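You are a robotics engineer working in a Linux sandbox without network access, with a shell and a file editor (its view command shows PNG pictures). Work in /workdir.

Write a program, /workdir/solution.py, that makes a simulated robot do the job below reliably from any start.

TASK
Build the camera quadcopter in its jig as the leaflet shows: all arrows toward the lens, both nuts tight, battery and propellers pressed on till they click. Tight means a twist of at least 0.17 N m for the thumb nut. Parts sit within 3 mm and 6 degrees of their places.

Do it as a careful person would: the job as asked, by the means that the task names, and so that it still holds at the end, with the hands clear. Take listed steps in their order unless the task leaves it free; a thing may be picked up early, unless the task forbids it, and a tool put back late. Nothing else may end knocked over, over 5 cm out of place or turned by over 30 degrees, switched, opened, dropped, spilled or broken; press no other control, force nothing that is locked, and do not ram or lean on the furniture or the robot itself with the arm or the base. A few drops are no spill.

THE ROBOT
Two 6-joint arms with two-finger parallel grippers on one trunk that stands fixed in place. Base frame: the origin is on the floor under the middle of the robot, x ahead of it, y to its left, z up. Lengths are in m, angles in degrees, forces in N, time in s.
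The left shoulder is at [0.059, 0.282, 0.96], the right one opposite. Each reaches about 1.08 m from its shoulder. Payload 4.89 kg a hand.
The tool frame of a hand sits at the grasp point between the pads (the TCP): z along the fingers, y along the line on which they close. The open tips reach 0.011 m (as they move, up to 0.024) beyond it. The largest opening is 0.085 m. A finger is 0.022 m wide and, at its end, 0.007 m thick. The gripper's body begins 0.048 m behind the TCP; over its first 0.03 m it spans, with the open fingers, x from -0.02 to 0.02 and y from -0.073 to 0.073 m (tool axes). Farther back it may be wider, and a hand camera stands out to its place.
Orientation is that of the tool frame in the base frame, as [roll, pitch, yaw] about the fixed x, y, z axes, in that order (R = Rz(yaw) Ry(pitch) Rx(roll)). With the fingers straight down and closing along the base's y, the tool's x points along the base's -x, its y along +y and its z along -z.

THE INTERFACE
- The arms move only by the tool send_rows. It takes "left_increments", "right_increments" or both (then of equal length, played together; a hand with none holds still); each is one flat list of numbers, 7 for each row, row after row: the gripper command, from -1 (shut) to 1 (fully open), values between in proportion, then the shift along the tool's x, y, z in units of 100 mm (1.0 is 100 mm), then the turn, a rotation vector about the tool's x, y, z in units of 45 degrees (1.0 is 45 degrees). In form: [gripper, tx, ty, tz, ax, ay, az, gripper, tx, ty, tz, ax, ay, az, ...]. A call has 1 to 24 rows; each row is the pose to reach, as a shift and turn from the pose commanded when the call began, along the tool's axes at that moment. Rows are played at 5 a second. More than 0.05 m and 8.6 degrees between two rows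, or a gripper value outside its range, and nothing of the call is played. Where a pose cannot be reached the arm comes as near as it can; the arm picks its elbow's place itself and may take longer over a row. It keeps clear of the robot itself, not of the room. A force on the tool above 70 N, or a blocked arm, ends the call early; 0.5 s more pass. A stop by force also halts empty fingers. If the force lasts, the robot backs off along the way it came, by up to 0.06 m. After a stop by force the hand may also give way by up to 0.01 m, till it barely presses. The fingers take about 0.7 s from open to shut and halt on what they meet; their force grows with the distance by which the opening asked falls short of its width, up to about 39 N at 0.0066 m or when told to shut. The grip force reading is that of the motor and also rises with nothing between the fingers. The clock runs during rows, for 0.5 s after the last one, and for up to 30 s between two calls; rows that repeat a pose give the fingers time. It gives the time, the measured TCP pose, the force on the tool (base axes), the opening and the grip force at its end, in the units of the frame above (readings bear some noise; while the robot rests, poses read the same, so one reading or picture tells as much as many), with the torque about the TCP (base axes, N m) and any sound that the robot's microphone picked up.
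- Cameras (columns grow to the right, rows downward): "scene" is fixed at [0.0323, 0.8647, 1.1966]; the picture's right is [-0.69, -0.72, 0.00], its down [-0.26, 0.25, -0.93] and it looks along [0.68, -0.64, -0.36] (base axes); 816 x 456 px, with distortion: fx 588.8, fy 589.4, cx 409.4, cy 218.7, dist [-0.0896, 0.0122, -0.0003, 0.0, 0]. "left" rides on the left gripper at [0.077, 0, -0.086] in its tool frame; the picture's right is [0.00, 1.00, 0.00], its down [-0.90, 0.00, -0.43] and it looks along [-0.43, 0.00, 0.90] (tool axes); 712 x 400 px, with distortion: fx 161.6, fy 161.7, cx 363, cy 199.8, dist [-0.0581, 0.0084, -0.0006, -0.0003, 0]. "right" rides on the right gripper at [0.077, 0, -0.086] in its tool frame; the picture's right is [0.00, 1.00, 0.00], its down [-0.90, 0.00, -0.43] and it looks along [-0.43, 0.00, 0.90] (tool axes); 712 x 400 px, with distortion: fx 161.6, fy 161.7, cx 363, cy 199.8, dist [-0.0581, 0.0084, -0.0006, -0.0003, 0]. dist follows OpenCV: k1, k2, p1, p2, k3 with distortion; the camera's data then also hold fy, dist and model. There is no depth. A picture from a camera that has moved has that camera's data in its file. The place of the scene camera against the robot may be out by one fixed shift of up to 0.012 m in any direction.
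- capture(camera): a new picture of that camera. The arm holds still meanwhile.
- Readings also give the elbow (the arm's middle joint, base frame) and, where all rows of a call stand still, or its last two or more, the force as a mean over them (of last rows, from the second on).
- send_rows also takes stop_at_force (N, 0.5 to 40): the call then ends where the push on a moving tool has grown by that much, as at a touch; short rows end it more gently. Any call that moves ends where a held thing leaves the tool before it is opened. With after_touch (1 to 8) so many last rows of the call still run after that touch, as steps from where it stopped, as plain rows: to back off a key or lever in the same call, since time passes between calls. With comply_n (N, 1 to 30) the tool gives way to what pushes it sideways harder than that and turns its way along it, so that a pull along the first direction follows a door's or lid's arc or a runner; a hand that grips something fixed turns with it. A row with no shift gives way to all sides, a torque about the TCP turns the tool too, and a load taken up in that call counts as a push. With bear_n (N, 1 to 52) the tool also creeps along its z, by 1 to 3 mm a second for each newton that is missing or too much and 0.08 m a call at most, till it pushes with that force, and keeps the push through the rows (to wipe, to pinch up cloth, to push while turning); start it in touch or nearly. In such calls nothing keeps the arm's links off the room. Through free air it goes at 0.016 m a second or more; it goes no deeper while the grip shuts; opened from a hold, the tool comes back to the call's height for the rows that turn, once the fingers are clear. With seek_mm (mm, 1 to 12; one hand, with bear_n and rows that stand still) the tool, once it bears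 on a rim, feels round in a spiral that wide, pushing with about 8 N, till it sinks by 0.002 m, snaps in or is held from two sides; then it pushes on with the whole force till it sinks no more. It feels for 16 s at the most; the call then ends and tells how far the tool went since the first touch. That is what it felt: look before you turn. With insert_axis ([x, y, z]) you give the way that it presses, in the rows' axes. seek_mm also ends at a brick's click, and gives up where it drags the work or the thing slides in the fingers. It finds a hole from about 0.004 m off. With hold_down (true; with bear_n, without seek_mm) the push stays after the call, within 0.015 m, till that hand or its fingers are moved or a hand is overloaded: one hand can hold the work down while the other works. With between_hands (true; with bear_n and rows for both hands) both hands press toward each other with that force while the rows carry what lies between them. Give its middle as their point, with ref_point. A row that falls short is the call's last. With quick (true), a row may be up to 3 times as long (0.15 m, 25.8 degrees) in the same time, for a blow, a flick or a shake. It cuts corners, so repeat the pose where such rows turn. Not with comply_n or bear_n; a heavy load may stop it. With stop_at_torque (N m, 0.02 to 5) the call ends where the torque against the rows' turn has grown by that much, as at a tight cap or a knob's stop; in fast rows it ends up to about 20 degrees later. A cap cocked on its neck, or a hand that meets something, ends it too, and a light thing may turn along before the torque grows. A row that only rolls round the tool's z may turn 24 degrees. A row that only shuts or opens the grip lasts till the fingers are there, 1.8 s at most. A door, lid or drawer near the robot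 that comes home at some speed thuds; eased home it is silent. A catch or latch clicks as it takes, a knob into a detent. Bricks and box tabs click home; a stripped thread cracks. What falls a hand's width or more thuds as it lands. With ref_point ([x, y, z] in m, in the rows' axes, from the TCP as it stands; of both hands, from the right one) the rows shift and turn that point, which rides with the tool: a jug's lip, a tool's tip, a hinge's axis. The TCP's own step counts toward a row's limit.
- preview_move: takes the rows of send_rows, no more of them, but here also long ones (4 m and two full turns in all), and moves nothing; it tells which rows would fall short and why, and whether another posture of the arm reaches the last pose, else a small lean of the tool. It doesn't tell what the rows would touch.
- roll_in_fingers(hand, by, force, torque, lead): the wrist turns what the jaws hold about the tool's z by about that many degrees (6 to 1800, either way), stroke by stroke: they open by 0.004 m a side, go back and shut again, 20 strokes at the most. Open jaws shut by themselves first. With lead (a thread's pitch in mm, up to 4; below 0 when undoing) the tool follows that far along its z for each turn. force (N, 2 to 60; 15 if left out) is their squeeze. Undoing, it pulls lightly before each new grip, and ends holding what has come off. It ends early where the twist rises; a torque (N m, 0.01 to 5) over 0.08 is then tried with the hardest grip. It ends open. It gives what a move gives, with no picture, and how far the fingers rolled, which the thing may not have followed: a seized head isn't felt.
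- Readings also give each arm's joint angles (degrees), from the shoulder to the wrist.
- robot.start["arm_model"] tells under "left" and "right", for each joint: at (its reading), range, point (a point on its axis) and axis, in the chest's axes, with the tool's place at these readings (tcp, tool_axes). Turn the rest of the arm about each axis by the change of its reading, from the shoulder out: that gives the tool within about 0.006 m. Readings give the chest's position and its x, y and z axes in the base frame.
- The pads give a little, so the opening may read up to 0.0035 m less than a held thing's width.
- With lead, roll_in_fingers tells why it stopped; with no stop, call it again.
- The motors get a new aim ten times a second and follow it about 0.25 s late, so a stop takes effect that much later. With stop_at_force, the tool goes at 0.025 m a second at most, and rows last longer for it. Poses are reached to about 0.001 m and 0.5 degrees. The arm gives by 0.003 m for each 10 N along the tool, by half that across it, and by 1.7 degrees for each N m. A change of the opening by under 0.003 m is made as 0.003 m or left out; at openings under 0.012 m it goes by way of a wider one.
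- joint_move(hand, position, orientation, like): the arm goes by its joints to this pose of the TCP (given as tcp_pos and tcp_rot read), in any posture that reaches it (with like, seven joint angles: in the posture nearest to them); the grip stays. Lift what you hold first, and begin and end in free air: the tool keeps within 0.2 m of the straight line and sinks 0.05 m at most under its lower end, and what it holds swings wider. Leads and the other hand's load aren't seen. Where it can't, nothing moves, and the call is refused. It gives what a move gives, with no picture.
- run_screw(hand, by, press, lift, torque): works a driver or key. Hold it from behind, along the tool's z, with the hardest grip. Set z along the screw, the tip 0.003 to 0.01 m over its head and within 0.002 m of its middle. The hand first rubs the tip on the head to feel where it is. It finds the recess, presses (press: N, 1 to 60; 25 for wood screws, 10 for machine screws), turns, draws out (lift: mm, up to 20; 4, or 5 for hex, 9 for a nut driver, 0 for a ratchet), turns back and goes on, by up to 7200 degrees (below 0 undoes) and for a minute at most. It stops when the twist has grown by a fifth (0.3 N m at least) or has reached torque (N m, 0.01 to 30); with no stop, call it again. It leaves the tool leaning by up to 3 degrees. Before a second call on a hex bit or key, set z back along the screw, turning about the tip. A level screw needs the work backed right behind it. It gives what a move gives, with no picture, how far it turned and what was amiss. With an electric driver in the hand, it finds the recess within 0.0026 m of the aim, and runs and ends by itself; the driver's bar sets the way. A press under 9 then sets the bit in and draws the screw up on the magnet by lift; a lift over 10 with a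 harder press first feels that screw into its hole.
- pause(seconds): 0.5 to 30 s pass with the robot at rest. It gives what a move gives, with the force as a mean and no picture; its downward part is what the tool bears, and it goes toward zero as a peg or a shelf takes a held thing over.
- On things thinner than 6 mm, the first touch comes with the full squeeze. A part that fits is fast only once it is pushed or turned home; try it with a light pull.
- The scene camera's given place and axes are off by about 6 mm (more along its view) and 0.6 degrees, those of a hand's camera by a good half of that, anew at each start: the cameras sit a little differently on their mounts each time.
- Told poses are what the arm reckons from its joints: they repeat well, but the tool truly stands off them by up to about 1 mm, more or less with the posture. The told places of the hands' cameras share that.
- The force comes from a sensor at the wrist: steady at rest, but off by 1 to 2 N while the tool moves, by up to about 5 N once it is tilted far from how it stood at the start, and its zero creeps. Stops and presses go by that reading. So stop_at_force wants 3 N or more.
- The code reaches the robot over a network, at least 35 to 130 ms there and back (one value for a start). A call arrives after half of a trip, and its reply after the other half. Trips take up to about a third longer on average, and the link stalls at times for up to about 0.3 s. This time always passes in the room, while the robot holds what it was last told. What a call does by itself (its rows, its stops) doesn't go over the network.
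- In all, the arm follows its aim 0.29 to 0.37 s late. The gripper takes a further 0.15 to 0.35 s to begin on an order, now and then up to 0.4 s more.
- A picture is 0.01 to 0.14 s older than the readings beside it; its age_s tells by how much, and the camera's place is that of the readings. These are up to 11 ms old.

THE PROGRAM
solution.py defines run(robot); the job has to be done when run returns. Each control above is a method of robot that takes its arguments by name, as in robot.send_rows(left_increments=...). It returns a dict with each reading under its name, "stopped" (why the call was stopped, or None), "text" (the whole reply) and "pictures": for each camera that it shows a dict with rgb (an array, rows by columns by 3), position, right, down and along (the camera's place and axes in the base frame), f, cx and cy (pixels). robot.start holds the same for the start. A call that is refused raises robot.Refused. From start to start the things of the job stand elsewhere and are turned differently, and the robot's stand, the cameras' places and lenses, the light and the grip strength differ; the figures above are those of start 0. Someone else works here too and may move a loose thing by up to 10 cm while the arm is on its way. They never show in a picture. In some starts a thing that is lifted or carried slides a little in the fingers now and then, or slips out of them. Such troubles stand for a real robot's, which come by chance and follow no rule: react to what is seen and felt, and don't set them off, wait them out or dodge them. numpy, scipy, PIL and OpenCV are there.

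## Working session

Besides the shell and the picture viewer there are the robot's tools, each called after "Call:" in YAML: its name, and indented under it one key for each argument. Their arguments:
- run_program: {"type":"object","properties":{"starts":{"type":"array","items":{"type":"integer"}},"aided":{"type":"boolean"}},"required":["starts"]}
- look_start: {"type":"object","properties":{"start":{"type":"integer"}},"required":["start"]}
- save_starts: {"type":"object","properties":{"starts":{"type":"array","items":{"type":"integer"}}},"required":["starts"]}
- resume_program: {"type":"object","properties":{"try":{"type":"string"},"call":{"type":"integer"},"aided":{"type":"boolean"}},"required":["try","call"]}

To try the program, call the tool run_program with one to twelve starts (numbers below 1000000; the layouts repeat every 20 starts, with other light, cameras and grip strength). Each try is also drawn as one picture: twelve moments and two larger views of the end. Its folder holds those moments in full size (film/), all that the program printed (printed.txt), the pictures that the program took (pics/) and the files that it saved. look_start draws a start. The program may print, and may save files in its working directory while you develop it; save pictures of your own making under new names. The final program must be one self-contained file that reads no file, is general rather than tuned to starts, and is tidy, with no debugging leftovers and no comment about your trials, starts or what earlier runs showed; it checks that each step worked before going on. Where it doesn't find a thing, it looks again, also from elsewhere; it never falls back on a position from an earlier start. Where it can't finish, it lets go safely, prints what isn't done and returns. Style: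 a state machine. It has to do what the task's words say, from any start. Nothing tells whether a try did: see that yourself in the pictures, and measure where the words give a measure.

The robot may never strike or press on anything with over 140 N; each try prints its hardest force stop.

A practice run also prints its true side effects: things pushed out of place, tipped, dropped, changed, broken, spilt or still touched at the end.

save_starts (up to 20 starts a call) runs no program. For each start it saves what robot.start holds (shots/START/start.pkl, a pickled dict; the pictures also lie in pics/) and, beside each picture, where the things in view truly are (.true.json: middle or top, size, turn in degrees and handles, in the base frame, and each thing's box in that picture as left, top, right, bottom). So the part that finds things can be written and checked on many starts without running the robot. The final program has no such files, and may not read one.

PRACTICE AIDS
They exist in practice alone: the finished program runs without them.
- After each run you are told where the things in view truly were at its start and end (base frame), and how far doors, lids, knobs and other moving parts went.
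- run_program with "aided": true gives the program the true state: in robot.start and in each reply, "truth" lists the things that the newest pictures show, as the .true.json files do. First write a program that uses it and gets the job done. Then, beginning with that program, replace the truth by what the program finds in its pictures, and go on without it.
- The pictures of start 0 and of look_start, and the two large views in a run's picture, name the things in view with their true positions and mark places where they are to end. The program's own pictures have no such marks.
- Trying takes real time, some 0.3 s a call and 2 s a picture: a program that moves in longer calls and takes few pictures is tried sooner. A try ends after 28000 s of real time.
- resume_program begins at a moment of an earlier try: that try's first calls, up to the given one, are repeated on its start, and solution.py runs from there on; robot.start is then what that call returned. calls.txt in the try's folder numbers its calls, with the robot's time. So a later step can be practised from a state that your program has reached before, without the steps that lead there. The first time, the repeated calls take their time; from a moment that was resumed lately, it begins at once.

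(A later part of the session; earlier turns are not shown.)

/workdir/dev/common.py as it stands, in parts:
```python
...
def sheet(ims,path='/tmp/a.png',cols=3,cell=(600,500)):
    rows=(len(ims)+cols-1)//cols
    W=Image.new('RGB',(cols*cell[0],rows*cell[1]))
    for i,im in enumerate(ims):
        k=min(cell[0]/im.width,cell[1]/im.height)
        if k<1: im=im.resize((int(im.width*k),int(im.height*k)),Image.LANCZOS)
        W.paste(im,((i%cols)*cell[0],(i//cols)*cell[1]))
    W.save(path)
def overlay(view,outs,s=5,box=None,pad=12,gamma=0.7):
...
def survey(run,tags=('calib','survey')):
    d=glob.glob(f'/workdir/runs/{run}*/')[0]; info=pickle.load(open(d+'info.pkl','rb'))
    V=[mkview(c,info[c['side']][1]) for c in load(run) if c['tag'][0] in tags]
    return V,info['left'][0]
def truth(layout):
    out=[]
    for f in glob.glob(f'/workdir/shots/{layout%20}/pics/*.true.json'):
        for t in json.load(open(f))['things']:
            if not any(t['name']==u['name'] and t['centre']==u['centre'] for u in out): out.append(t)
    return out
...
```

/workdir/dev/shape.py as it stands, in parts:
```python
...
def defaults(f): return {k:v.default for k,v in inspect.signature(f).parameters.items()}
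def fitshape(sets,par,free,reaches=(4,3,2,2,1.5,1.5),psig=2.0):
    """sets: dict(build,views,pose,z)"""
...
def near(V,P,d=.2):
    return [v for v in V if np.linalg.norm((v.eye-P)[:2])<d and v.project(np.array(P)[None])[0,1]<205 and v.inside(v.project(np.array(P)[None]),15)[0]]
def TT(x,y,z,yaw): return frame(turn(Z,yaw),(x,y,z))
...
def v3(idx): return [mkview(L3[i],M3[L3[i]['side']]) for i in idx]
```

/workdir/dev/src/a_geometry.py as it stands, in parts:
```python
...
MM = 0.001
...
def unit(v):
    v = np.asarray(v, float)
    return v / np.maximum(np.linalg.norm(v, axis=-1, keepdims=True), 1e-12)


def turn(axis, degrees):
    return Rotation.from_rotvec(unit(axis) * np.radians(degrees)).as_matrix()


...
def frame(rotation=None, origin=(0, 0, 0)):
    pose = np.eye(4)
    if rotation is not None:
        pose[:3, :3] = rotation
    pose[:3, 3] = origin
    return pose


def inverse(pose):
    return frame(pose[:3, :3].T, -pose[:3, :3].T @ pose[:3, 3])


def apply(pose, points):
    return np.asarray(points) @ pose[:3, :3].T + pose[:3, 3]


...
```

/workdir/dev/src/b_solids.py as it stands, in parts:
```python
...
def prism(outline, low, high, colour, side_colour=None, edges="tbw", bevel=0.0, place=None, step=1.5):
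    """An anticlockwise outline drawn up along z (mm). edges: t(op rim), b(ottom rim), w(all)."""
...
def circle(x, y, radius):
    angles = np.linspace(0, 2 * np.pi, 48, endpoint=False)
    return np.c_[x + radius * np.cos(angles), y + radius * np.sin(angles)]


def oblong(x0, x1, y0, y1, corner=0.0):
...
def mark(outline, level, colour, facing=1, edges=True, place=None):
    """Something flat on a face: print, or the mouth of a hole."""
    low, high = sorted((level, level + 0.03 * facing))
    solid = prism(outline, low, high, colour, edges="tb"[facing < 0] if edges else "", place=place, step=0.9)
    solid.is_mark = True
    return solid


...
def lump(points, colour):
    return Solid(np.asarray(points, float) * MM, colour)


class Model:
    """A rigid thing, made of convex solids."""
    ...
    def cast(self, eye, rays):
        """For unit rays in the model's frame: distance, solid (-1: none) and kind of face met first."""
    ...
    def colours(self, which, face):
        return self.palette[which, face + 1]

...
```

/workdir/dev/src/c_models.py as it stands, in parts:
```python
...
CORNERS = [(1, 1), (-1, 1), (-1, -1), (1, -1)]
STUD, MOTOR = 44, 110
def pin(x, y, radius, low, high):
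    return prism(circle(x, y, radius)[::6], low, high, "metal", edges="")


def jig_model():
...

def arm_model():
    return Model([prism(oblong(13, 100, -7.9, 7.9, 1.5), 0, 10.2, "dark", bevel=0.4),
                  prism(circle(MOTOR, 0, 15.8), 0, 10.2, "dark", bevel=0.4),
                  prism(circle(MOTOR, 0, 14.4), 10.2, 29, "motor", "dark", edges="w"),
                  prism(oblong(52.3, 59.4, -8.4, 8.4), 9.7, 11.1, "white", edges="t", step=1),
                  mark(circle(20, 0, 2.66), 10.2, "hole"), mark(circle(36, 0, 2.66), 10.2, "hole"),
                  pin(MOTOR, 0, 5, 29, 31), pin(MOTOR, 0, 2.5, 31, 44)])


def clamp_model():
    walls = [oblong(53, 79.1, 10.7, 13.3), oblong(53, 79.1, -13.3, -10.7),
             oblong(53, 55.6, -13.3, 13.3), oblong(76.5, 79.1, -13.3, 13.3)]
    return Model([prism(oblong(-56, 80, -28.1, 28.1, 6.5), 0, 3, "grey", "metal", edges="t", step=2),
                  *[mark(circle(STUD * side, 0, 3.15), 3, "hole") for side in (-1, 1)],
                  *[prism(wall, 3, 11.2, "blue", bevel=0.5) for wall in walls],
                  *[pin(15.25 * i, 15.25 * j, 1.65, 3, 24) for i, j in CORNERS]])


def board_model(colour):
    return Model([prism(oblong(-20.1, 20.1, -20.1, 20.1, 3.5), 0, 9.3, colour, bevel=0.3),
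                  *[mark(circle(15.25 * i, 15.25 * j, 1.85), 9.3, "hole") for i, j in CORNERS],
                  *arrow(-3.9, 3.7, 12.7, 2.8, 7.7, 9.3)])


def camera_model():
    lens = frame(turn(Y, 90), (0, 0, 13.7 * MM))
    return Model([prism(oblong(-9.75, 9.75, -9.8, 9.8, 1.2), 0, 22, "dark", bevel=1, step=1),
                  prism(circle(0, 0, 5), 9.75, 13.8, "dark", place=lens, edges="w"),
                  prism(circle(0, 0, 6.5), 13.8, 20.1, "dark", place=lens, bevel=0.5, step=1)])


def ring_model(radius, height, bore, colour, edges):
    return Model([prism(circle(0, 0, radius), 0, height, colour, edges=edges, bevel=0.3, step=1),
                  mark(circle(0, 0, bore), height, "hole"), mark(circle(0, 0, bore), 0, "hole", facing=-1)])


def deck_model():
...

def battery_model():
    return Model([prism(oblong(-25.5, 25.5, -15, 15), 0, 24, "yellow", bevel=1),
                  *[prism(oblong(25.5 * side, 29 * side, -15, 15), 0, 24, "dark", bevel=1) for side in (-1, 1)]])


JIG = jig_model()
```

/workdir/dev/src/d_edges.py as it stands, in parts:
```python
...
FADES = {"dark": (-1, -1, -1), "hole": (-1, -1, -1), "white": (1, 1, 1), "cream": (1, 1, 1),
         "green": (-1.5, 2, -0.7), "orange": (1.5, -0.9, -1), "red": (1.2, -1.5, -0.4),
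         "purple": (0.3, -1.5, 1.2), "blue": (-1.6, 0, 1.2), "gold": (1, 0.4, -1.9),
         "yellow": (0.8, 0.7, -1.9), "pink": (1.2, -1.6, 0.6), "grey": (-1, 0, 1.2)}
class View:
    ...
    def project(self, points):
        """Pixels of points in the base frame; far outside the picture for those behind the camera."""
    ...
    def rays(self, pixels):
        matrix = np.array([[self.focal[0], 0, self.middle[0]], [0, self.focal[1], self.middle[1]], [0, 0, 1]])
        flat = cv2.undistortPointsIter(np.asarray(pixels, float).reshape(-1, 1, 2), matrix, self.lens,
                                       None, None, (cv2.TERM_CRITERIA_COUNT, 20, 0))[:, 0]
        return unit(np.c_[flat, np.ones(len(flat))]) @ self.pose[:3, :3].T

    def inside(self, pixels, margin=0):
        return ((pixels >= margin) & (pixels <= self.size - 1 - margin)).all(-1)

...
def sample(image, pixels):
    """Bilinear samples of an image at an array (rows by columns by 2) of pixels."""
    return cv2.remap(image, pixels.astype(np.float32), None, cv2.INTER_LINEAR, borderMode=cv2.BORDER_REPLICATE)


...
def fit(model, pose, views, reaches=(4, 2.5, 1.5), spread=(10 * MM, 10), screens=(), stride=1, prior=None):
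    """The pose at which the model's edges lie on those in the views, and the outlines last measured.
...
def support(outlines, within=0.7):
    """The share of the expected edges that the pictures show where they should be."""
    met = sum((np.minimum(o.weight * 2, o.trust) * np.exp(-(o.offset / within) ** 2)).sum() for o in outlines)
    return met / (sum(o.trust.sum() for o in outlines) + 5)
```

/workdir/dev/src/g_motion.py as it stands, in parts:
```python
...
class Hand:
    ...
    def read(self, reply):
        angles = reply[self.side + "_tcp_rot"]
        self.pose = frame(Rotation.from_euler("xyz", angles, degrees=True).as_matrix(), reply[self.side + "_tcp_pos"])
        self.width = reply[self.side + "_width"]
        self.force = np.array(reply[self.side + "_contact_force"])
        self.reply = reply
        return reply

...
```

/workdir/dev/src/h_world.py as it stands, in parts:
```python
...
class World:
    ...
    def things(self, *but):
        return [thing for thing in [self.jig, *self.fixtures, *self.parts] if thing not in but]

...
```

View /tmp/a.png

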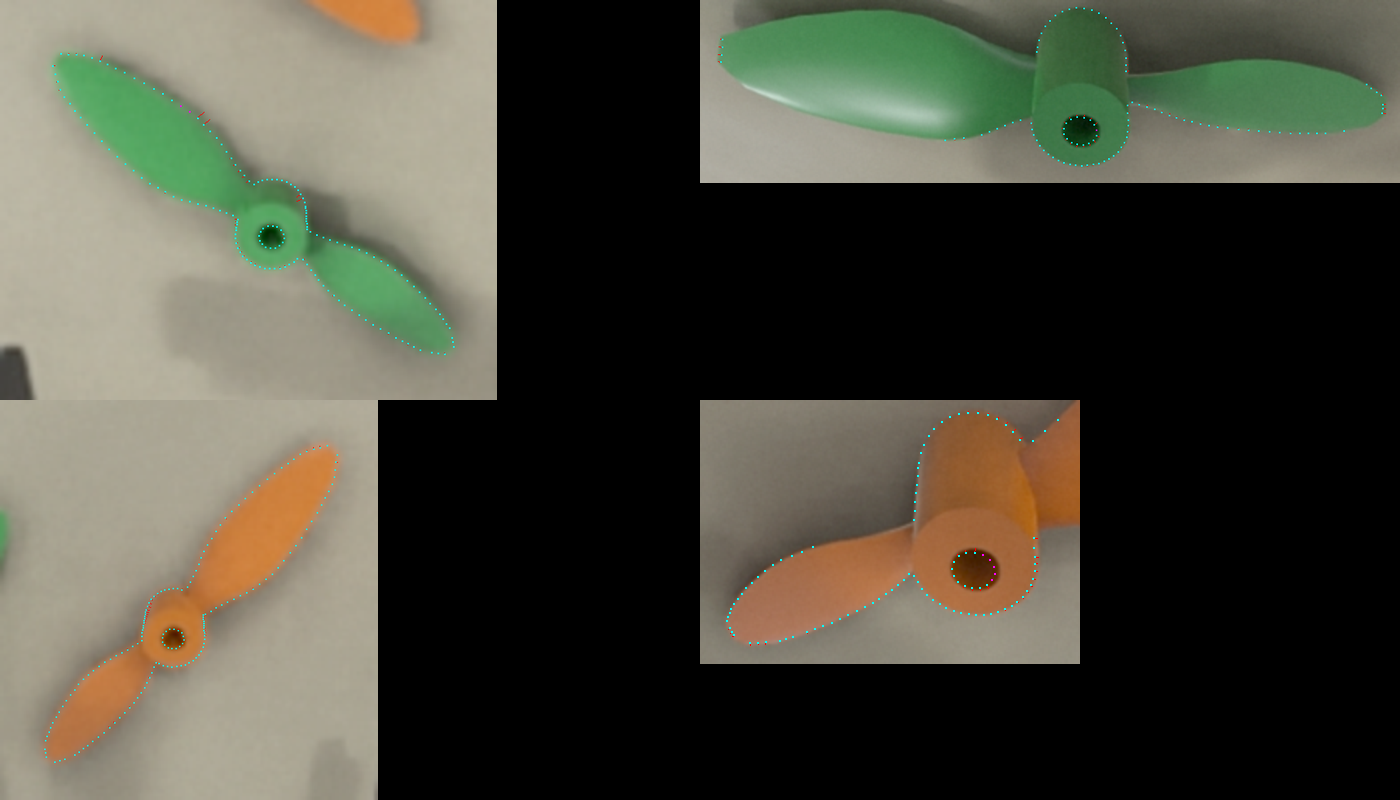

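```bash
cd /workdir; cat > /tmp/t.py <<'EOF'
import sys; sys.path[:0]=['/workdir/dev']
from shape import *
FADES['steel']=(-.5,1,.5)
S={s:survey(f'006_start{s}') for s in range(52,60)}
def mo(s,x,y,yaw): return S[s][1]@frame(turn(Z,90))@TT(x*MM,y*MM,0,yaw)
def st(b,s,T,d=.22): return dict(build=b,views=near(S[s][0],T[:3,3],d),pose=T,z=.7398)
ims=[]
def go(b,sets,show=2,fixed=(),s=4):
    par=defaults(b); fitshape(sets,par,[],(6,4,3)); par=fitshape(sets,par,[k for k in par if k not in fixed],(6,4,3,2,2,1.5))
    for k in range(show): o=max(sets[k]['outs'],key=lambda o:len(o.points)); ims.append(overlay(o.view,[o],s))
def board(l=113,w=33,h=8,p1=28,p2=84,ph=14,pr=2): return Model([prism(oblong(-l,l,-w,w),0,h,'pink',step=3,bevel=.5)]+[prism(circle(x,0,pr),h,ph,'steel',step=.8) for x in(p1,-p1,p2,-p2)])
go(board,[st(board,52,mo(52,-293,62,2)),st(board,55,mo(55,-220,84,-1))],1)
def rest(l=73,w=73,h=5,rl=68,ry=35,rw=4,rh=13): return Model([prism(oblong(-l,l,-w,w),0,h,'pink',step=3,bevel=.5)]+[prism(oblong(-rl,rl,s*ry-rw,s*ry+rw),h,rh,'white','x',edges='t',step=3) for s in(-1,1)])
go(rest,[st(rest,52,mo(52,210,50,-5)),st(rest,55,mo(55,205,82,-8))],2,('rh',))
def sq(l=45,w=43,h=8,px=30,py=23,ph=14,pr=2.4): return Model([prism(oblong(-l,l,-w,w),0,h,'pink',step=3,bevel=.5)]+[prism(circle(i*px,j*py,pr),h,ph,'steel',step=.8) for i,j in CORNERS])
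go(sq,[st(sq,52,mo(52,265,-120,0)),st(sq,55,mo(55,265,-119,0))],2,s=6)
def bat(l=25.5,w=15,h=22,cap=3.5,cw=15,ch=22): return Model([prism(oblong(-l,l,-w,w),0,h,'yellow',bevel=1)]+[prism(oblong(s*l,s*(l+cap),-cw,cw),0,ch,'dark',bevel=1) for s in(-1,1)])
go(bat,[st(bat,52,TT(.649,-.352,.74,13)),st(bat,58,TT(.708,-.404,.74,-39)),st(bat,55,mo(55,63,-138,-35))],2,s=8)
def cam(l=9.75,w=9.8,h=22,lz=13.7,r1=5,x1=13.8,r2=6.5,x2=20.1):
    pl=frame(turn(Y,90),[0,0,lz*MM])
    return Model([prism(oblong(-l,l,-w,w,1.2),0,h,'dark',bevel=1.),prism(circle(0,0,r1),l,x1,'dark',place=pl,edges='w'),prism(circle(0,0,r2),x1,x2,'dark',place=pl,bevel=.5)])
def tr(b,name,yaw,dx,cond=lambda t:t['tilt']==0 and t['foot_top_z'][0]<.7405):
    return [st(b,s,TT(*t['centre'][:2],.7398,t['yaw']+yaw)@TT(dx*MM,0,0,0),.18) for s in S for t in truth(s) if t['name']==name and cond(t)]
go(cam,[dict(build=cam,views=v3([32,33,34,35,36]),pose=TT(.638,.113,.74,55)@TT(-.005,0,0,0),z=.74)]+tr(cam,'flight camera',-90,-5),1,s=3)
def sleeve(r=6.4,h=26,hr=3.2): return Model([prism(circle(0,0,r),0,h,'gold',step=1,bevel=.3),mark(circle(0,0,hr),h,'hole')])
go(sleeve,tr(sleeve,'spacer sleeve',0,0),1,s=10)
def nut(r=12,h=14,hr=3.2): return Model([prism(circle(0,0,r),0,h,'red',step=1,bevel=.5),mark(circle(0,0,hr),h,'hole')])
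go(nut,tr(nut,'thumb nut',0,0),1,s=10)
def arm(root=13,w=7.9,h=10.2,h1=20,h2=36,hr=2.66,b0=52.3,b1=59.4,bw=8.4,bh=11.1,mr=15.8,cr=14.4,cz=28):
    return Model([prism(oblong(root,100,-w,w,1.5),0,h,'dark',bevel=.4),prism(circle(110,0,mr),0,h,'dark',bevel=.4),
      prism(circle(110,0,cr),h,cz,'dark',edges='tw'),prism(oblong(b0,b1,-bw,bw),h-.5,bh,'white',edges='t',step=1),
      mark(circle(h1,0,hr),h,'hole'),mark(circle(h2,0,hr),h,'hole'),pin(110,0,5,28,31),pin(110,0,2.5,31,44)])
go(arm,tr(arm,'motor arm',0,-69.5)[::3],2,s=6)
print({(t['name'],tuple(t['size'])) for s in range(20) for t in truth(s) if t['tilt']==0})
sheet(ims,cols=4,cell=(450,400))
EOF
python3 /tmp/t.py
```

```text
n 1896 med 0.747 in.5 0.34 Traceback (most recent call last):
  File "/tmp/t.py", line 12, in <module>
    go(board,[st(board,52,mo(52,-293,62,2)),st(board,55,mo(55,-220,84,-1))],1)
    ~~^^^^^^^^^^^^^^^^^^^^^^^^^^^^^^^^^^^^^^^^^^^^^^^^^^^^^^^^^^^^^^^^^^^^^^^^
  File "/tmp/t.py", line 9, in go
    par=defaults(b); fitshape(sets,par,[],(6,4,3)); par=fitshape(sets,par,[k for k in par if k not in fixed],(6,4,3,2,2,1.5))
                                                        ~~~~~~~~^^^^^^^^^^^^^^^^^^^^^^^^^^^^^^^^^^^^^^^^^^^^^^^^^^^^^^^^^^^^^
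  File "/workdir/dev/shape.py", line 12, in fitshape
    if b not in cache: cache[b]=b(**par),[b(**{**par,k:par[k]+.003}) for k in free]
                                ~^^^^^^^
  File "/tmp/t.py", line 11, in board
    def board(l=113,w=33,h=8,p1=28,p2=84,ph=14,pr=2): return Model([prism(oblong(-l,l,-w,w),0,h,'pink',step=3,bevel=.5)]+[prism(circle(x,0,pr),h,ph,'steel',step=.8) for x in(p1,-p1,p2,-p2)])
                                                                                                                          ~~~~~^^^^^^^^^^^^^^^^^^^^^^^^^^^^^^^^^^^^^
  File "/workdir/dev/src/b_solids.py", line 73, in prism
    solid = Solid(apply(place, corners), colour, side_colour, place[:3, 2], bevel * MM)
  File "/workdir/dev/src/b_solids.py", line 12, in __init__
    planes = ConvexHull(vertices).equations
             ~~~~~~~~~~^^^^^^^^^^
  File "scipy/spatial/_qhull.pyx", line 2492, in scipy.spatial._qhull.ConvexHull.__init__
  File "scipy/spatial/_qhull.pyx", line 356, in scipy.spatial._qhull._Qhull.__init__
scipy.spatial._qhull.QhullError: QH6154 Qhull precision error: Initial simplex is flat (facet 1 is coplanar with the interior point)

While executing:  | qhull i Qt
Options selected for Qhull 2020.2.r 2020/08/31:
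  run-id 221135296  incidence  Qtriangulate  _pre-merge  _zero-centrum
  _max-width 0.0075  Error-roundoff 3.6e-17  _one-merge 2.5e-16
  _near-inside 1.2e-15  Visible-distance 7.1e-17  U-max-coplanar 7.1e-17
  Width-outside 1.4e-16  _wide-facet 4.3e-16  _maxoutside 2.8e-16

The input to qhull appears to be less than 3 dimensional, or a
computation has overflowed.

Qhull could not construct a clearly convex simplex from points:
- p3(v4): 0.028 1.3e-20 0.015
- p1(v3): 0.028     0 0.015
- p0(v2): 0.028     0 0.008
- p2(v1): 0.028 1.3e-20 0.008

The center point is coplanar with a facet, or a vertex is coplanar
with a neighboring facet.  The maximum round off error for
computing distances is 3.6e-17.  The center point, facets and distances
to the center point are as follows:

center point  0.02801 6.502e-21  0.01175

facet p1 p0 p2 distance= -3.8e-35
facet p3 p0 p2 distance= 2.3e-34
facet p3 p1 p2 distance= -2.3e-34
facet p3 p1 p0 distance= 2.3e-34

These points either have a maximum or minimum x-coordinate, or
they maximize the determinant for k coordinates.  Trial points
are first selected from points that maximize a coordinate.

The min and max coordinates for each dimension are:
  0:    0.0279   0.02811  difference= 0.0002124
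  1:         0   1.3e-20  difference= 1.3e-20
  2:     0.008    0.0155  difference= 0.007496

If the input should be full dimensional, you have several options that
may determine an initial simplex:
  - use 'QJ'  to joggle the input and make it full dimensional
  - use 'QbB' to scale the points to the unit cube
  - use 'QR0' to randomly rotate the input for different maximum points
  - use 'Qs'  to search all points for the initial simplex
  - use 'En'  to specify a maximum roundoff error less than 3.6e-17.
  - trace execution with 'T3' to see the determinant for each point.

If the input is lower dimensional:
  - use 'QJ' to joggle the input and make it full dimensional
  - use 'Qbk:0Bk:0' to delete coordinate k from the input.  You should
    pick the coordinate with the least range.  The hull will have the
    correct topology.
  - determine the flat containing the points, rotate the points
    into a coordinate plane, and delete the other coordinates.
  - add one or more points to make the input full dimensional.
```

View /tmp/a.png

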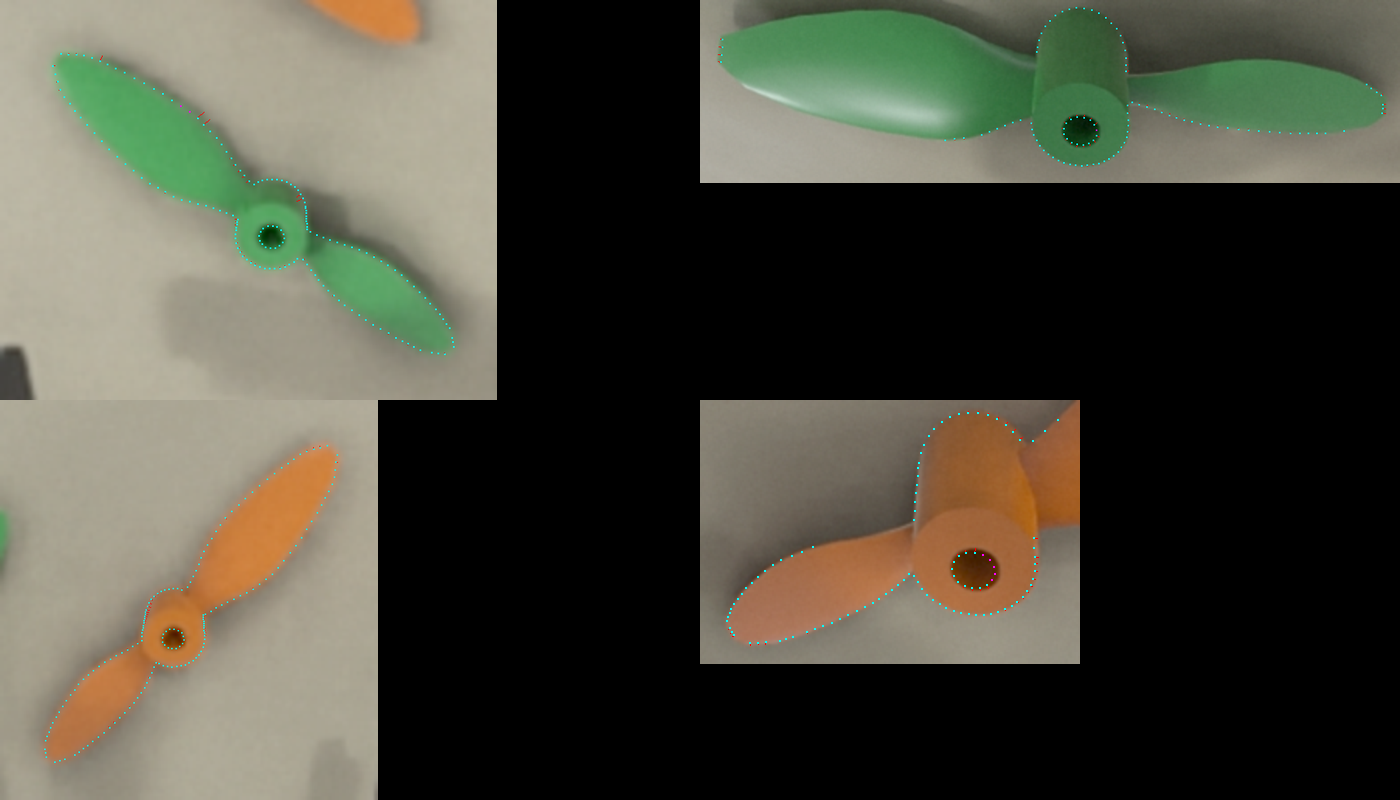

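```bash
cd /workdir; sed -i "s/mo(55,-220,84,-1))\],1)/mo(55,-220,84,-1))],1,('pr','ph'))/; s/mo(55,265,-119,0))\],2,s=6)/mo(55,265,-119,0))],2,('pr','ph'),s=6)/" /tmp/t.py; python3 /tmp/t.py 2>&1 | tail -22 | cut -c1-700
```

```text
n 1896 med 0.747 in.5 0.34 
n 1730 med 0.33 in.5 0.68 l=114.17 w=33.71 h=8.00 p1=28.41 p2=83.56
n 1957 med 1.046 in.5 0.29 
n 1775 med 0.391 in.5 0.58 l=73.59 w=69.66 h=11.32 rl=69.80 ry=35.09 rw=5.02
n 952 med 0.649 in.5 0.45 
n 947 med 0.252 in.5 0.76 l=44.69 w=44.70 h=8.00 px=28.16 py=26.33
n 2393 med 0.457 in.5 0.53 
n 2333 med 0.304 in.5 0.66 l=24.50 w=14.61 h=22.80 cap=3.67 cw=14.43 ch=23.20
n 2677 med 0.272 in.5 0.73 
n 2535 med 0.238 in.5 0.78 l=9.70 w=9.74 h=22.10 lz=13.82 r1=5.15 x1=14.51 r2=6.40 x2=19.90
n 2651 med 0.277 in.5 0.75 
n 2636 med 0.26 in.5 0.82 r=6.35 h=26.72 hr=3.13
n 1703 med 0.322 in.5 0.63 
n 1627 med 0.285 in.5 0.67 r=11.98 h=14.24 hr=2.96
n 4966 med 0.239 in.5 0.78 
n 4895 med 0.191 in.5 0.85 root=13.57 w=7.86 h=10.50 h1=20.13 h2=36.10 hr=2.42 b0=52.45 b1=59.72 bw=8.54 bh=11.10 mr=15.39 cr=14.86 cz=27.17
{('top deck', (0.037, 0.13, 0.011)), ('motor arm', (0.113, 0.032, 0.044)), ('speed controller', (0.041, 0.041, 0.009)), ('spacer sleeve', (0.013, 0.012, 0.026)), ('thumb nut', (0.025, 0.024, 0.014)), ('flight camera', (0.02, 0.03, 0.022)), ('clamp plate', (0.056, 0.136, 0.024)), ('orange propeller', (0.101, 0.015, 0.013)), ('green propeller', (0.101, 0.015, 0.013)), ('flight controller', (0.041, 0.041, 0.009))}
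```

View /tmp/a.png

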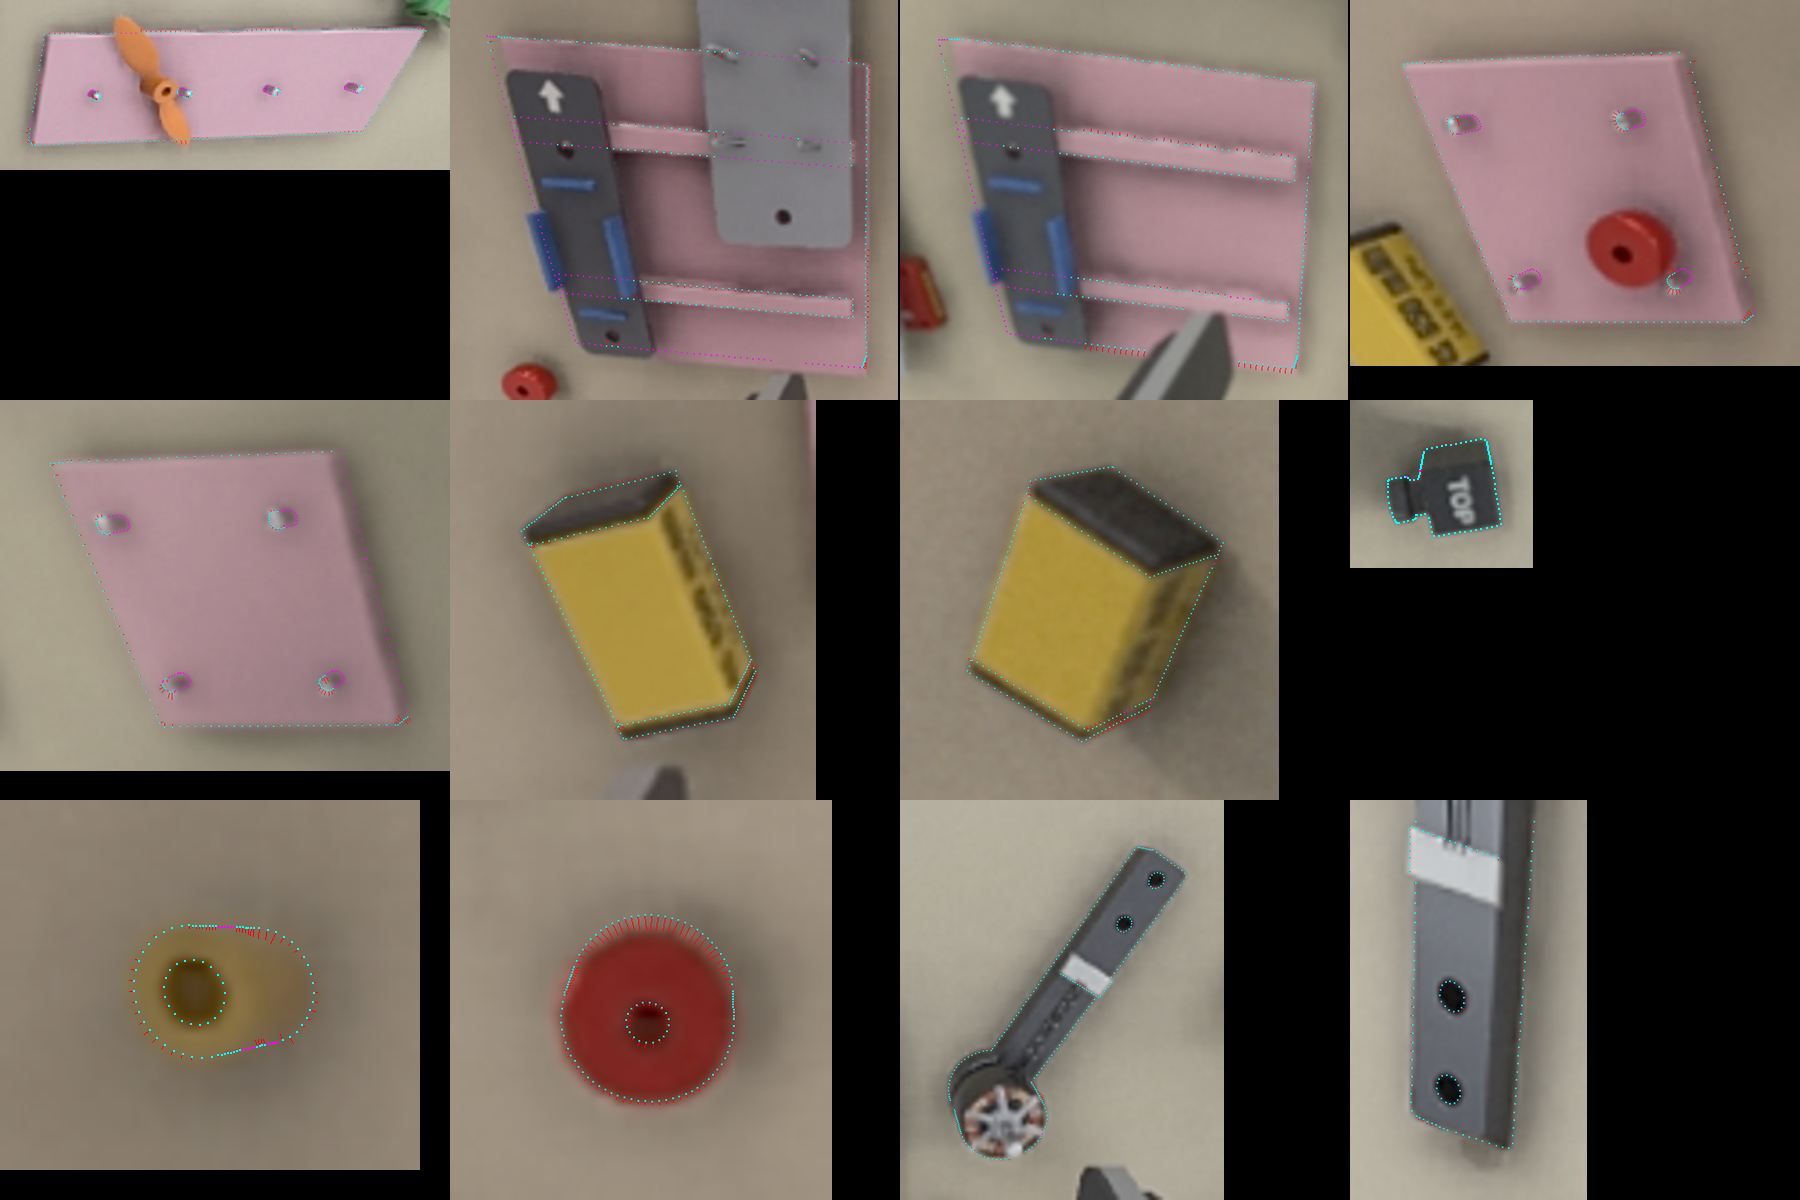

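```bash
cd /workdir; python3 - <<'EOF'
p='dev/src/c_models.py'; s=open(p).read()
a=s.index('def arm_model'); b=s.index('def clamp_model')
s=s[:a]+'''def arm_model():
    return Model([prism(oblong(13.3, 100, -7.9, 7.9, 1.5), 0, 10.3, "dark", bevel=0.4),
                  prism(circle(MOTOR, 0, 15.5), 0, 10.3, "dark", bevel=0.4),
                  prism(circle(MOTOR, 0, 14.7), 10.3, 27.5, "dark", edges="tw"),
                  prism(oblong(52.4, 59.6, -8.45, 8.45), 9.7, 11.1, "white", edges="t", step=1),
                  mark(circle(20, 0, 2.55), 10.3, "hole"), mark(circle(36, 0, 2.55), 10.3, "hole"),
                  pin(MOTOR, 0, 13, 27.5, 29), pin(MOTOR, 0, 5, 29, 31), pin(MOTOR, 0, 2.5, 31, 44)])


'''+s[b:]
a=s.index('def battery_model')
s=s[:a]+'''def battery_model():
    return Model([prism(oblong(-24.5, 24.5, -14.6, 14.6), 0, 22.7, "yellow", bevel=1),
                  *[prism(oblong(24.5 * side, 28.2 * side, -14.6, 14.6), 0, 22.7, "dark", bevel=1) for side in (-1, 1)]])


def propeller_model(colour, hand):
    # Along a blade: the radius, then how far aside and how high its leading and its trailing edge lie.
    stations = [(6.5, 3.3, 6.7, -2.6, 3.3), (12, 4.9, 7.1, -3.9, 3.2), (18, 7.2, 7.6, -5.8, 2.8), (25, 8.2, 7.6, -6.9, 2.5),
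                (33, 7.6, 7.2, -6.5, 3), (41, 6.2, 6.4, -5.4, 3.7), (47, 4.4, 5.9, -4.1, 4.3), (51.3, 1, 5, -1, 5)]
    solids = [prism(circle(0, 0, 7), 0, 13, colour, step=1),
              mark(circle(0, 0, 2.55), 13, "hole"), mark(circle(0, 0, 2.55), 0, "hole", facing=-1)]
    for side in (-1, 1):
        chords = np.array([[(r * side, y1 * side * hand, z1), (r * side, y2 * side * hand, z2)]
                           for r, y1, z1, y2, z2 in stations])
        for inner, outer in itertools.pairwise(chords):
            piece = lump([point + lift * Z for point in (*inner, *outer) for lift in (-0.3, 0.3)], colour)
            piece.rims = np.array([np.r_[(a + (b - a) * share) * MM, unit(b - a), np.zeros(6)]
                                   for a, b in zip(inner, outer) for share in (1 / 6, 1 / 2, 5 / 6)])
            solids.append(piece)
    return Model(solids)


def tray_model(length, width, height, pins=(), rails=()):
    return Model([prism(oblong(-length, length, -width, width), 0, height, "pink", step=5, bevel=0.5),
                  *[pin(x, y, 2.5, height, 15) for x, y in pins],
                  *[prism(oblong(-70, 70, y - 5, y + 5), height, 13, "pink", edges="") for y in rails]])


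JIG = jig_model()
TRAYS = [tray_model(114, 33.7, 8, pins=[(x, 0) for x in (-84, -28, 28, 84)]),
         tray_model(44.7, 44.7, 8, pins=[(28 * i, 28 * j) for i, j in CORNERS]),
         tray_model(74, 74, 4, rails=(-35, 35))]
'''
open(p,'w').write(s)
EOF
cat > dev/labels.py <<'EOF'
from common import *
from c_models import *
from shape import near,TT
MODELS={'motor arm':(arm_model(),0),'clamp plate':(clamp_model(),-90),'speed controller':(board_model('red'),-90),'flight controller':(board_model('purple'),-90),
 'flight camera':(camera_model(),-90),'spacer sleeve':(ring_model(6.35,26.3,3.15,'gold','tbw'),0),'top deck':(deck_model(),-90),'green propeller':(propeller_model('green',1),0),
 'orange propeller':(propeller_model('orange',-1),0),'thumb nut':(ring_model(12,14,3.1,'red','tw'),0),'yellow battery':(battery_model(),-90)}
EXTRA={52:[('yellow battery',(.649,-.352,.751),103)],58:[('yellow battery',(.708,-.404,.751),51)],55:[('yellow battery',(.492,-.013,.751),-35)]}
def table_colour(v,J):
    g=apply(J,np.array([(x,y,0) for x in np.arange(-.15,.22,.015) for y in np.arange(-.58,.58,.015) if max(abs(x),abs(y))>.11]))
    px=v.project(g); ok=v.inside(px)&(px[:,1]<215); d=np.linalg.norm(g-v.eye,axis=1)
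    ok&=d<np.sort(d[ok])[min(600,ok.sum()-1)]
    return np.median(sample(v.smooth,px[ok][None])[0],0)
if __name__=='__main__':
    data={}
    for s in range(52,60):
        V,J=survey(f'006_start{s}'); things=[(JIG,J,'jig')]
        TR=truth(s)+[dict(name=n,centre=c,yaw=y,tilt=0) for n,c,y in EXTRA.get(s,[])]
        for t in TR:
            if t['name'] not in MODELS or t['tilt']>6: continue
            M,dy=MODELS[t['name']]; T=TT(*t['centre'],t['yaw']+dy)@frame(origin=-M.centre)
            T,o=fit(M,T,near(V,t['centre']),(4,3,2),(.003,(3,3,3)))
            if support(o)>.3: things.append((M,T,t['name']))
            else: print('skip',s,t['name'],round(support(o),2))
        if s in(52,55):
            for M,(x,y,a) in zip(TRAYS,{52:[(-293,62,2),(265,-120,0),(210,50,-5)],55:[(-220,84,-1),(265,-119,0),(205,82,-8)]}[s]):
                T=J@frame(turn(Z,90))@TT(x*MM,y*MM,0,a); T,o=fit(M,T,near(V,T[:3,3]),(6,4,2),(.01,(.1,.1,3))); things.append((M,T,'tray'))
        for v in V:
            tc=table_colour(v,J); px=np.stack(np.meshgrid(np.arange(130,590),np.arange(0,215)),-1).reshape(-1,2); rays=v.rays(px)
            depth=np.full(len(px),np.inf); lab=np.full(len(px),'',dtype='U24')
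            for M,T,name in things:
                c=apply(T,M.centre)-v.eye; r=np.flatnonzero(c@c-(rays@c)**2<M.radius**2)
                d,w,f=M.cast(apply(inverse(T),v.eye),rays[r]@T[:3,:3]); m=d<depth[r]
                depth[r[m]]=d[m]; lab[r[m]]=np.char.add(M.colours(w,f)[m],np.char.add(np.where(f[m]==1,'/top/','/side/'),name[:9]))
            hit=v.eye+rays*((J[2,3]-v.eye[2])/rays[:,2])[:,None]; q=apply(inverse(J),hit)
            lab[(lab=='')&(abs(q[:,0]-.03)<.18)&(abs(q[:,1])<.57)&(rays[:,2]<0)]='table'
            lab=lab.reshape(215,460); F=np.log(v.smooth[:215,130:590]+6)-np.log(tc+6)
            for k in np.unique(lab):
                m=ndimage.binary_erosion(lab==k)
                if k and m.any(): f=F[m]; data.setdefault(str(k),[]).append(f[np.random.rand(len(f))<min(1,200/len(f))])
            data.setdefault('tc',[]).append(tc[None])
    data={k:np.vstack(v) for k,v in data.items()}
    pickle.dump(data,open('/workdir/dev/colours.pkl','wb'))
    for k,f in sorted(data.items()):
        if len(f)>150:
            g=np.c_[f.mean(1),f[:,0]-f[:,1],(f[:,0]+f[:,1])/2-f[:,2]] if k!='tc' else f
            print(f'{k:24s}{len(f):6d}',*['%6.2f'%x for x in np.percentile(g,[5,50,95],axis=0).T.ravel()])
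EOF
python3 dev/labels.py 2>&1 | tail -70
```

```text
skip 55 speed controller 0.25
blue/side/clamp pla       2282  -1.37  -0.82  -0.47  -0.67  -0.53  -0.28  -1.05  -0.90  -0.58
blue/side/top deck        5968  -1.36  -0.87  -0.54  -0.67  -0.49  -0.31  -1.07  -0.90  -0.70
blue/top/clamp pla         711  -0.59  -0.41  -0.18  -0.56  -0.41  -0.04  -0.87  -0.78  -0.24
blue/top/top deck         3135  -0.57  -0.37  -0.19  -0.50  -0.38  -0.14  -0.83  -0.74  -0.49
cream/side/jig           28552  -0.80  -0.33   0.14  -0.13  -0.08  -0.04  -0.18  -0.12  -0.07
cream/top/jig            31770   0.16   0.33   0.42  -0.12  -0.08  -0.05  -0.15  -0.12  -0.09
dark/side/flight ca       8273  -1.78  -1.34  -0.74  -0.13  -0.05   0.03  -0.20  -0.06   0.06
dark/side/jig             2789  -1.68  -1.39  -0.90  -0.18  -0.12  -0.06  -0.30  -0.25  -0.21
dark/side/motor arm      24077  -1.78  -1.32  -0.69  -0.12  -0.04   0.03  -0.20  -0.06   0.05
dark/side/top deck        1290  -1.24  -0.99  -0.70  -0.10   0.00   0.14  -0.45  -0.21  -0.14
dark/side/yellow ba       2759  -1.67  -1.25  -0.75  -0.09  -0.03   0.06  -0.10  -0.01   0.32
dark/top/flight ca        7553  -1.15  -0.85  -0.01  -0.14  -0.09  -0.04  -0.24  -0.19  -0.08
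dark/top/jig             30984  -1.10  -0.82  -0.51  -0.16  -0.11  -0.07  -0.30  -0.25  -0.20
dark/top/motor arm       20136  -1.36  -0.79  -0.14  -0.15  -0.10   0.04  -0.28  -0.22  -0.01
dark/top/top deck        10835  -1.05  -0.78  -0.38  -0.19  -0.12  -0.06  -0.38  -0.25  -0.18
dark/top/yellow ba        1533  -1.29  -0.98  -0.03  -0.13  -0.05   0.08  -0.20  -0.09   1.15
gold/side/spacer sl       8845  -0.96  -0.65  -0.36   0.06   0.16   0.20   0.36   0.82   1.02
gold/top/spacer sl        2651  -0.60  -0.27   0.13   0.05   0.09   0.12   0.40   0.55   0.66
green/side/green pro      5326  -1.49  -0.97  -0.54  -0.96  -0.71  -0.30   0.02   0.17   0.28
green/top/green pro      18706  -0.69  -0.42  -0.09  -0.90  -0.74  -0.43  -0.00   0.08   0.13
grey/side/jig            23994  -1.40  -0.35   0.13  -0.17  -0.12  -0.03  -0.29  -0.23  -0.02
grey/top/clamp pla        7345  -0.29  -0.02   0.23  -0.17  -0.13  -0.09  -0.29  -0.24  -0.17
grey/top/jig             33334  -0.37   0.03   0.37  -0.16  -0.11  -0.08  -0.26  -0.22  -0.17
hole/top/clamp pla         451  -2.36  -1.39  -0.77  -0.17  -0.09   0.01  -0.27  -0.15   0.08
hole/top/flight co         247  -2.22  -1.65  -1.15   0.21   0.48   0.70  -1.31  -1.11  -0.82
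hole/top/green pro         464  -2.45  -1.80  -0.87  -1.57  -1.22  -0.80   0.11   0.29   0.46
hole/top/motor arm        1585  -2.68  -2.02  -1.34  -0.16  -0.07   0.03  -0.35  -0.19   0.02
hole/top/orange pr         237  -2.19  -1.66  -0.71   0.53   0.93   1.35   0.83   1.27   1.73
hole/top/spacer sl         933  -2.48  -1.77  -1.00   0.11   0.31   0.58   0.34   0.87   1.26
hole/top/thumb nut         459  -2.35  -2.00  -1.08   0.28   1.49   1.83  -0.07   0.66   0.86
hole/top/top deck          778  -2.07  -1.55  -1.03  -0.06   0.12   0.25  -0.25  -0.15  -0.06
metal/side/clamp pla      1601  -0.55  -0.19   0.20  -0.17  -0.11  -0.02  -0.26  -0.21  -0.13
metal/side/jig           21600  -1.45  -0.86   0.36  -0.17  -0.11  -0.06  -0.34  -0.23  -0.16
metal/side/motor arm      4345  -0.70  -0.42  -0.09  -0.12  -0.05   0.03  -0.20  -0.10  -0.00
metal/side/tray            801  -0.59  -0.32   0.04   0.00   0.18   0.26  -0.15  -0.12  -0.07
metal/top/jig            10859  -0.66  -0.02   0.57  -0.16  -0.11  -0.07  -0.26  -0.21  -0.15
metal/top/motor arm      16170  -1.48  -0.47   0.03  -0.13  -0.03   0.31  -0.22  -0.13   0.21
metal/top/tray             397  -0.17   0.13   0.38  -0.11  -0.02   0.14  -0.20  -0.16  -0.09
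orange/side/orange pr     2812  -1.27  -0.95  -0.50   0.38   0.58   0.69   0.48   1.01   1.41
orange/top/orange pr      9472  -0.56  -0.32  -0.02   0.33   0.51   0.59   0.36   0.79   1.11
pink/side/tray            7013  -0.84  -0.37   0.18  -0.06   0.18   0.25  -0.14  -0.08  -0.01
pink/top/tray             9709  -0.46   0.05   0.22  -0.11   0.19   0.23  -0.21  -0.11  -0.05
purple/side/flight co     4154  -1.44  -1.03  -0.56  -0.02   0.15   0.39  -0.76  -0.42  -0.09
purple/top/flight co      6738  -0.76  -0.57   0.00  -0.00   0.30   0.37  -0.91  -0.83  -0.41
red/side/speed con        2122  -1.50  -1.20  -0.53   0.16   0.65   1.24   0.09   0.55   0.88
red/side/thumb nut        4528  -1.46  -0.96  -0.37   0.01   0.71   1.43  -0.11   0.40   0.91
red/top/speed con         4278  -1.18  -0.94  -0.03   0.29   1.13   1.27   0.07   0.55   0.66
red/top/thumb nut         6993  -1.21  -0.94  -0.40   0.81   1.20   1.32   0.34   0.60   0.69
table                    44927  -0.40  -0.00   0.14  -0.07  -0.02   0.20  -0.12   0.01   0.06
tc                         224 101.62 122.19 156.98  90.91 106.61 136.43  76.51  92.06 118.73
white/top/flight co       1552   0.24   0.40   0.49  -0.12  -0.09  -0.06  -0.28  -0.21  -0.16
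white/top/jig            11599   0.03   0.33   0.45  -0.14  -0.10  -0.07  -0.20  -0.17  -0.11
white/top/motor arm       8888   0.01   0.20   0.33  -0.14  -0.09  -0.06  -0.19  -0.16  -0.12
white/top/speed con        896   0.15   0.39   0.48  -0.10  -0.05   0.05  -0.18  -0.15  -0.09
white/top/top deck        1019   0.12   0.34   0.44  -0.16  -0.11  -0.09  -0.19  -0.17  -0.12
yellow/side/yellow ba     3113  -1.20  -0.68  -0.29  -0.01   0.08   0.13   0.18   0.69   1.16
yellow/top/yellow ba      3351  -0.29  -0.14   0.18   0.02   0.09   0.12   0.37   0.99   1.21
```

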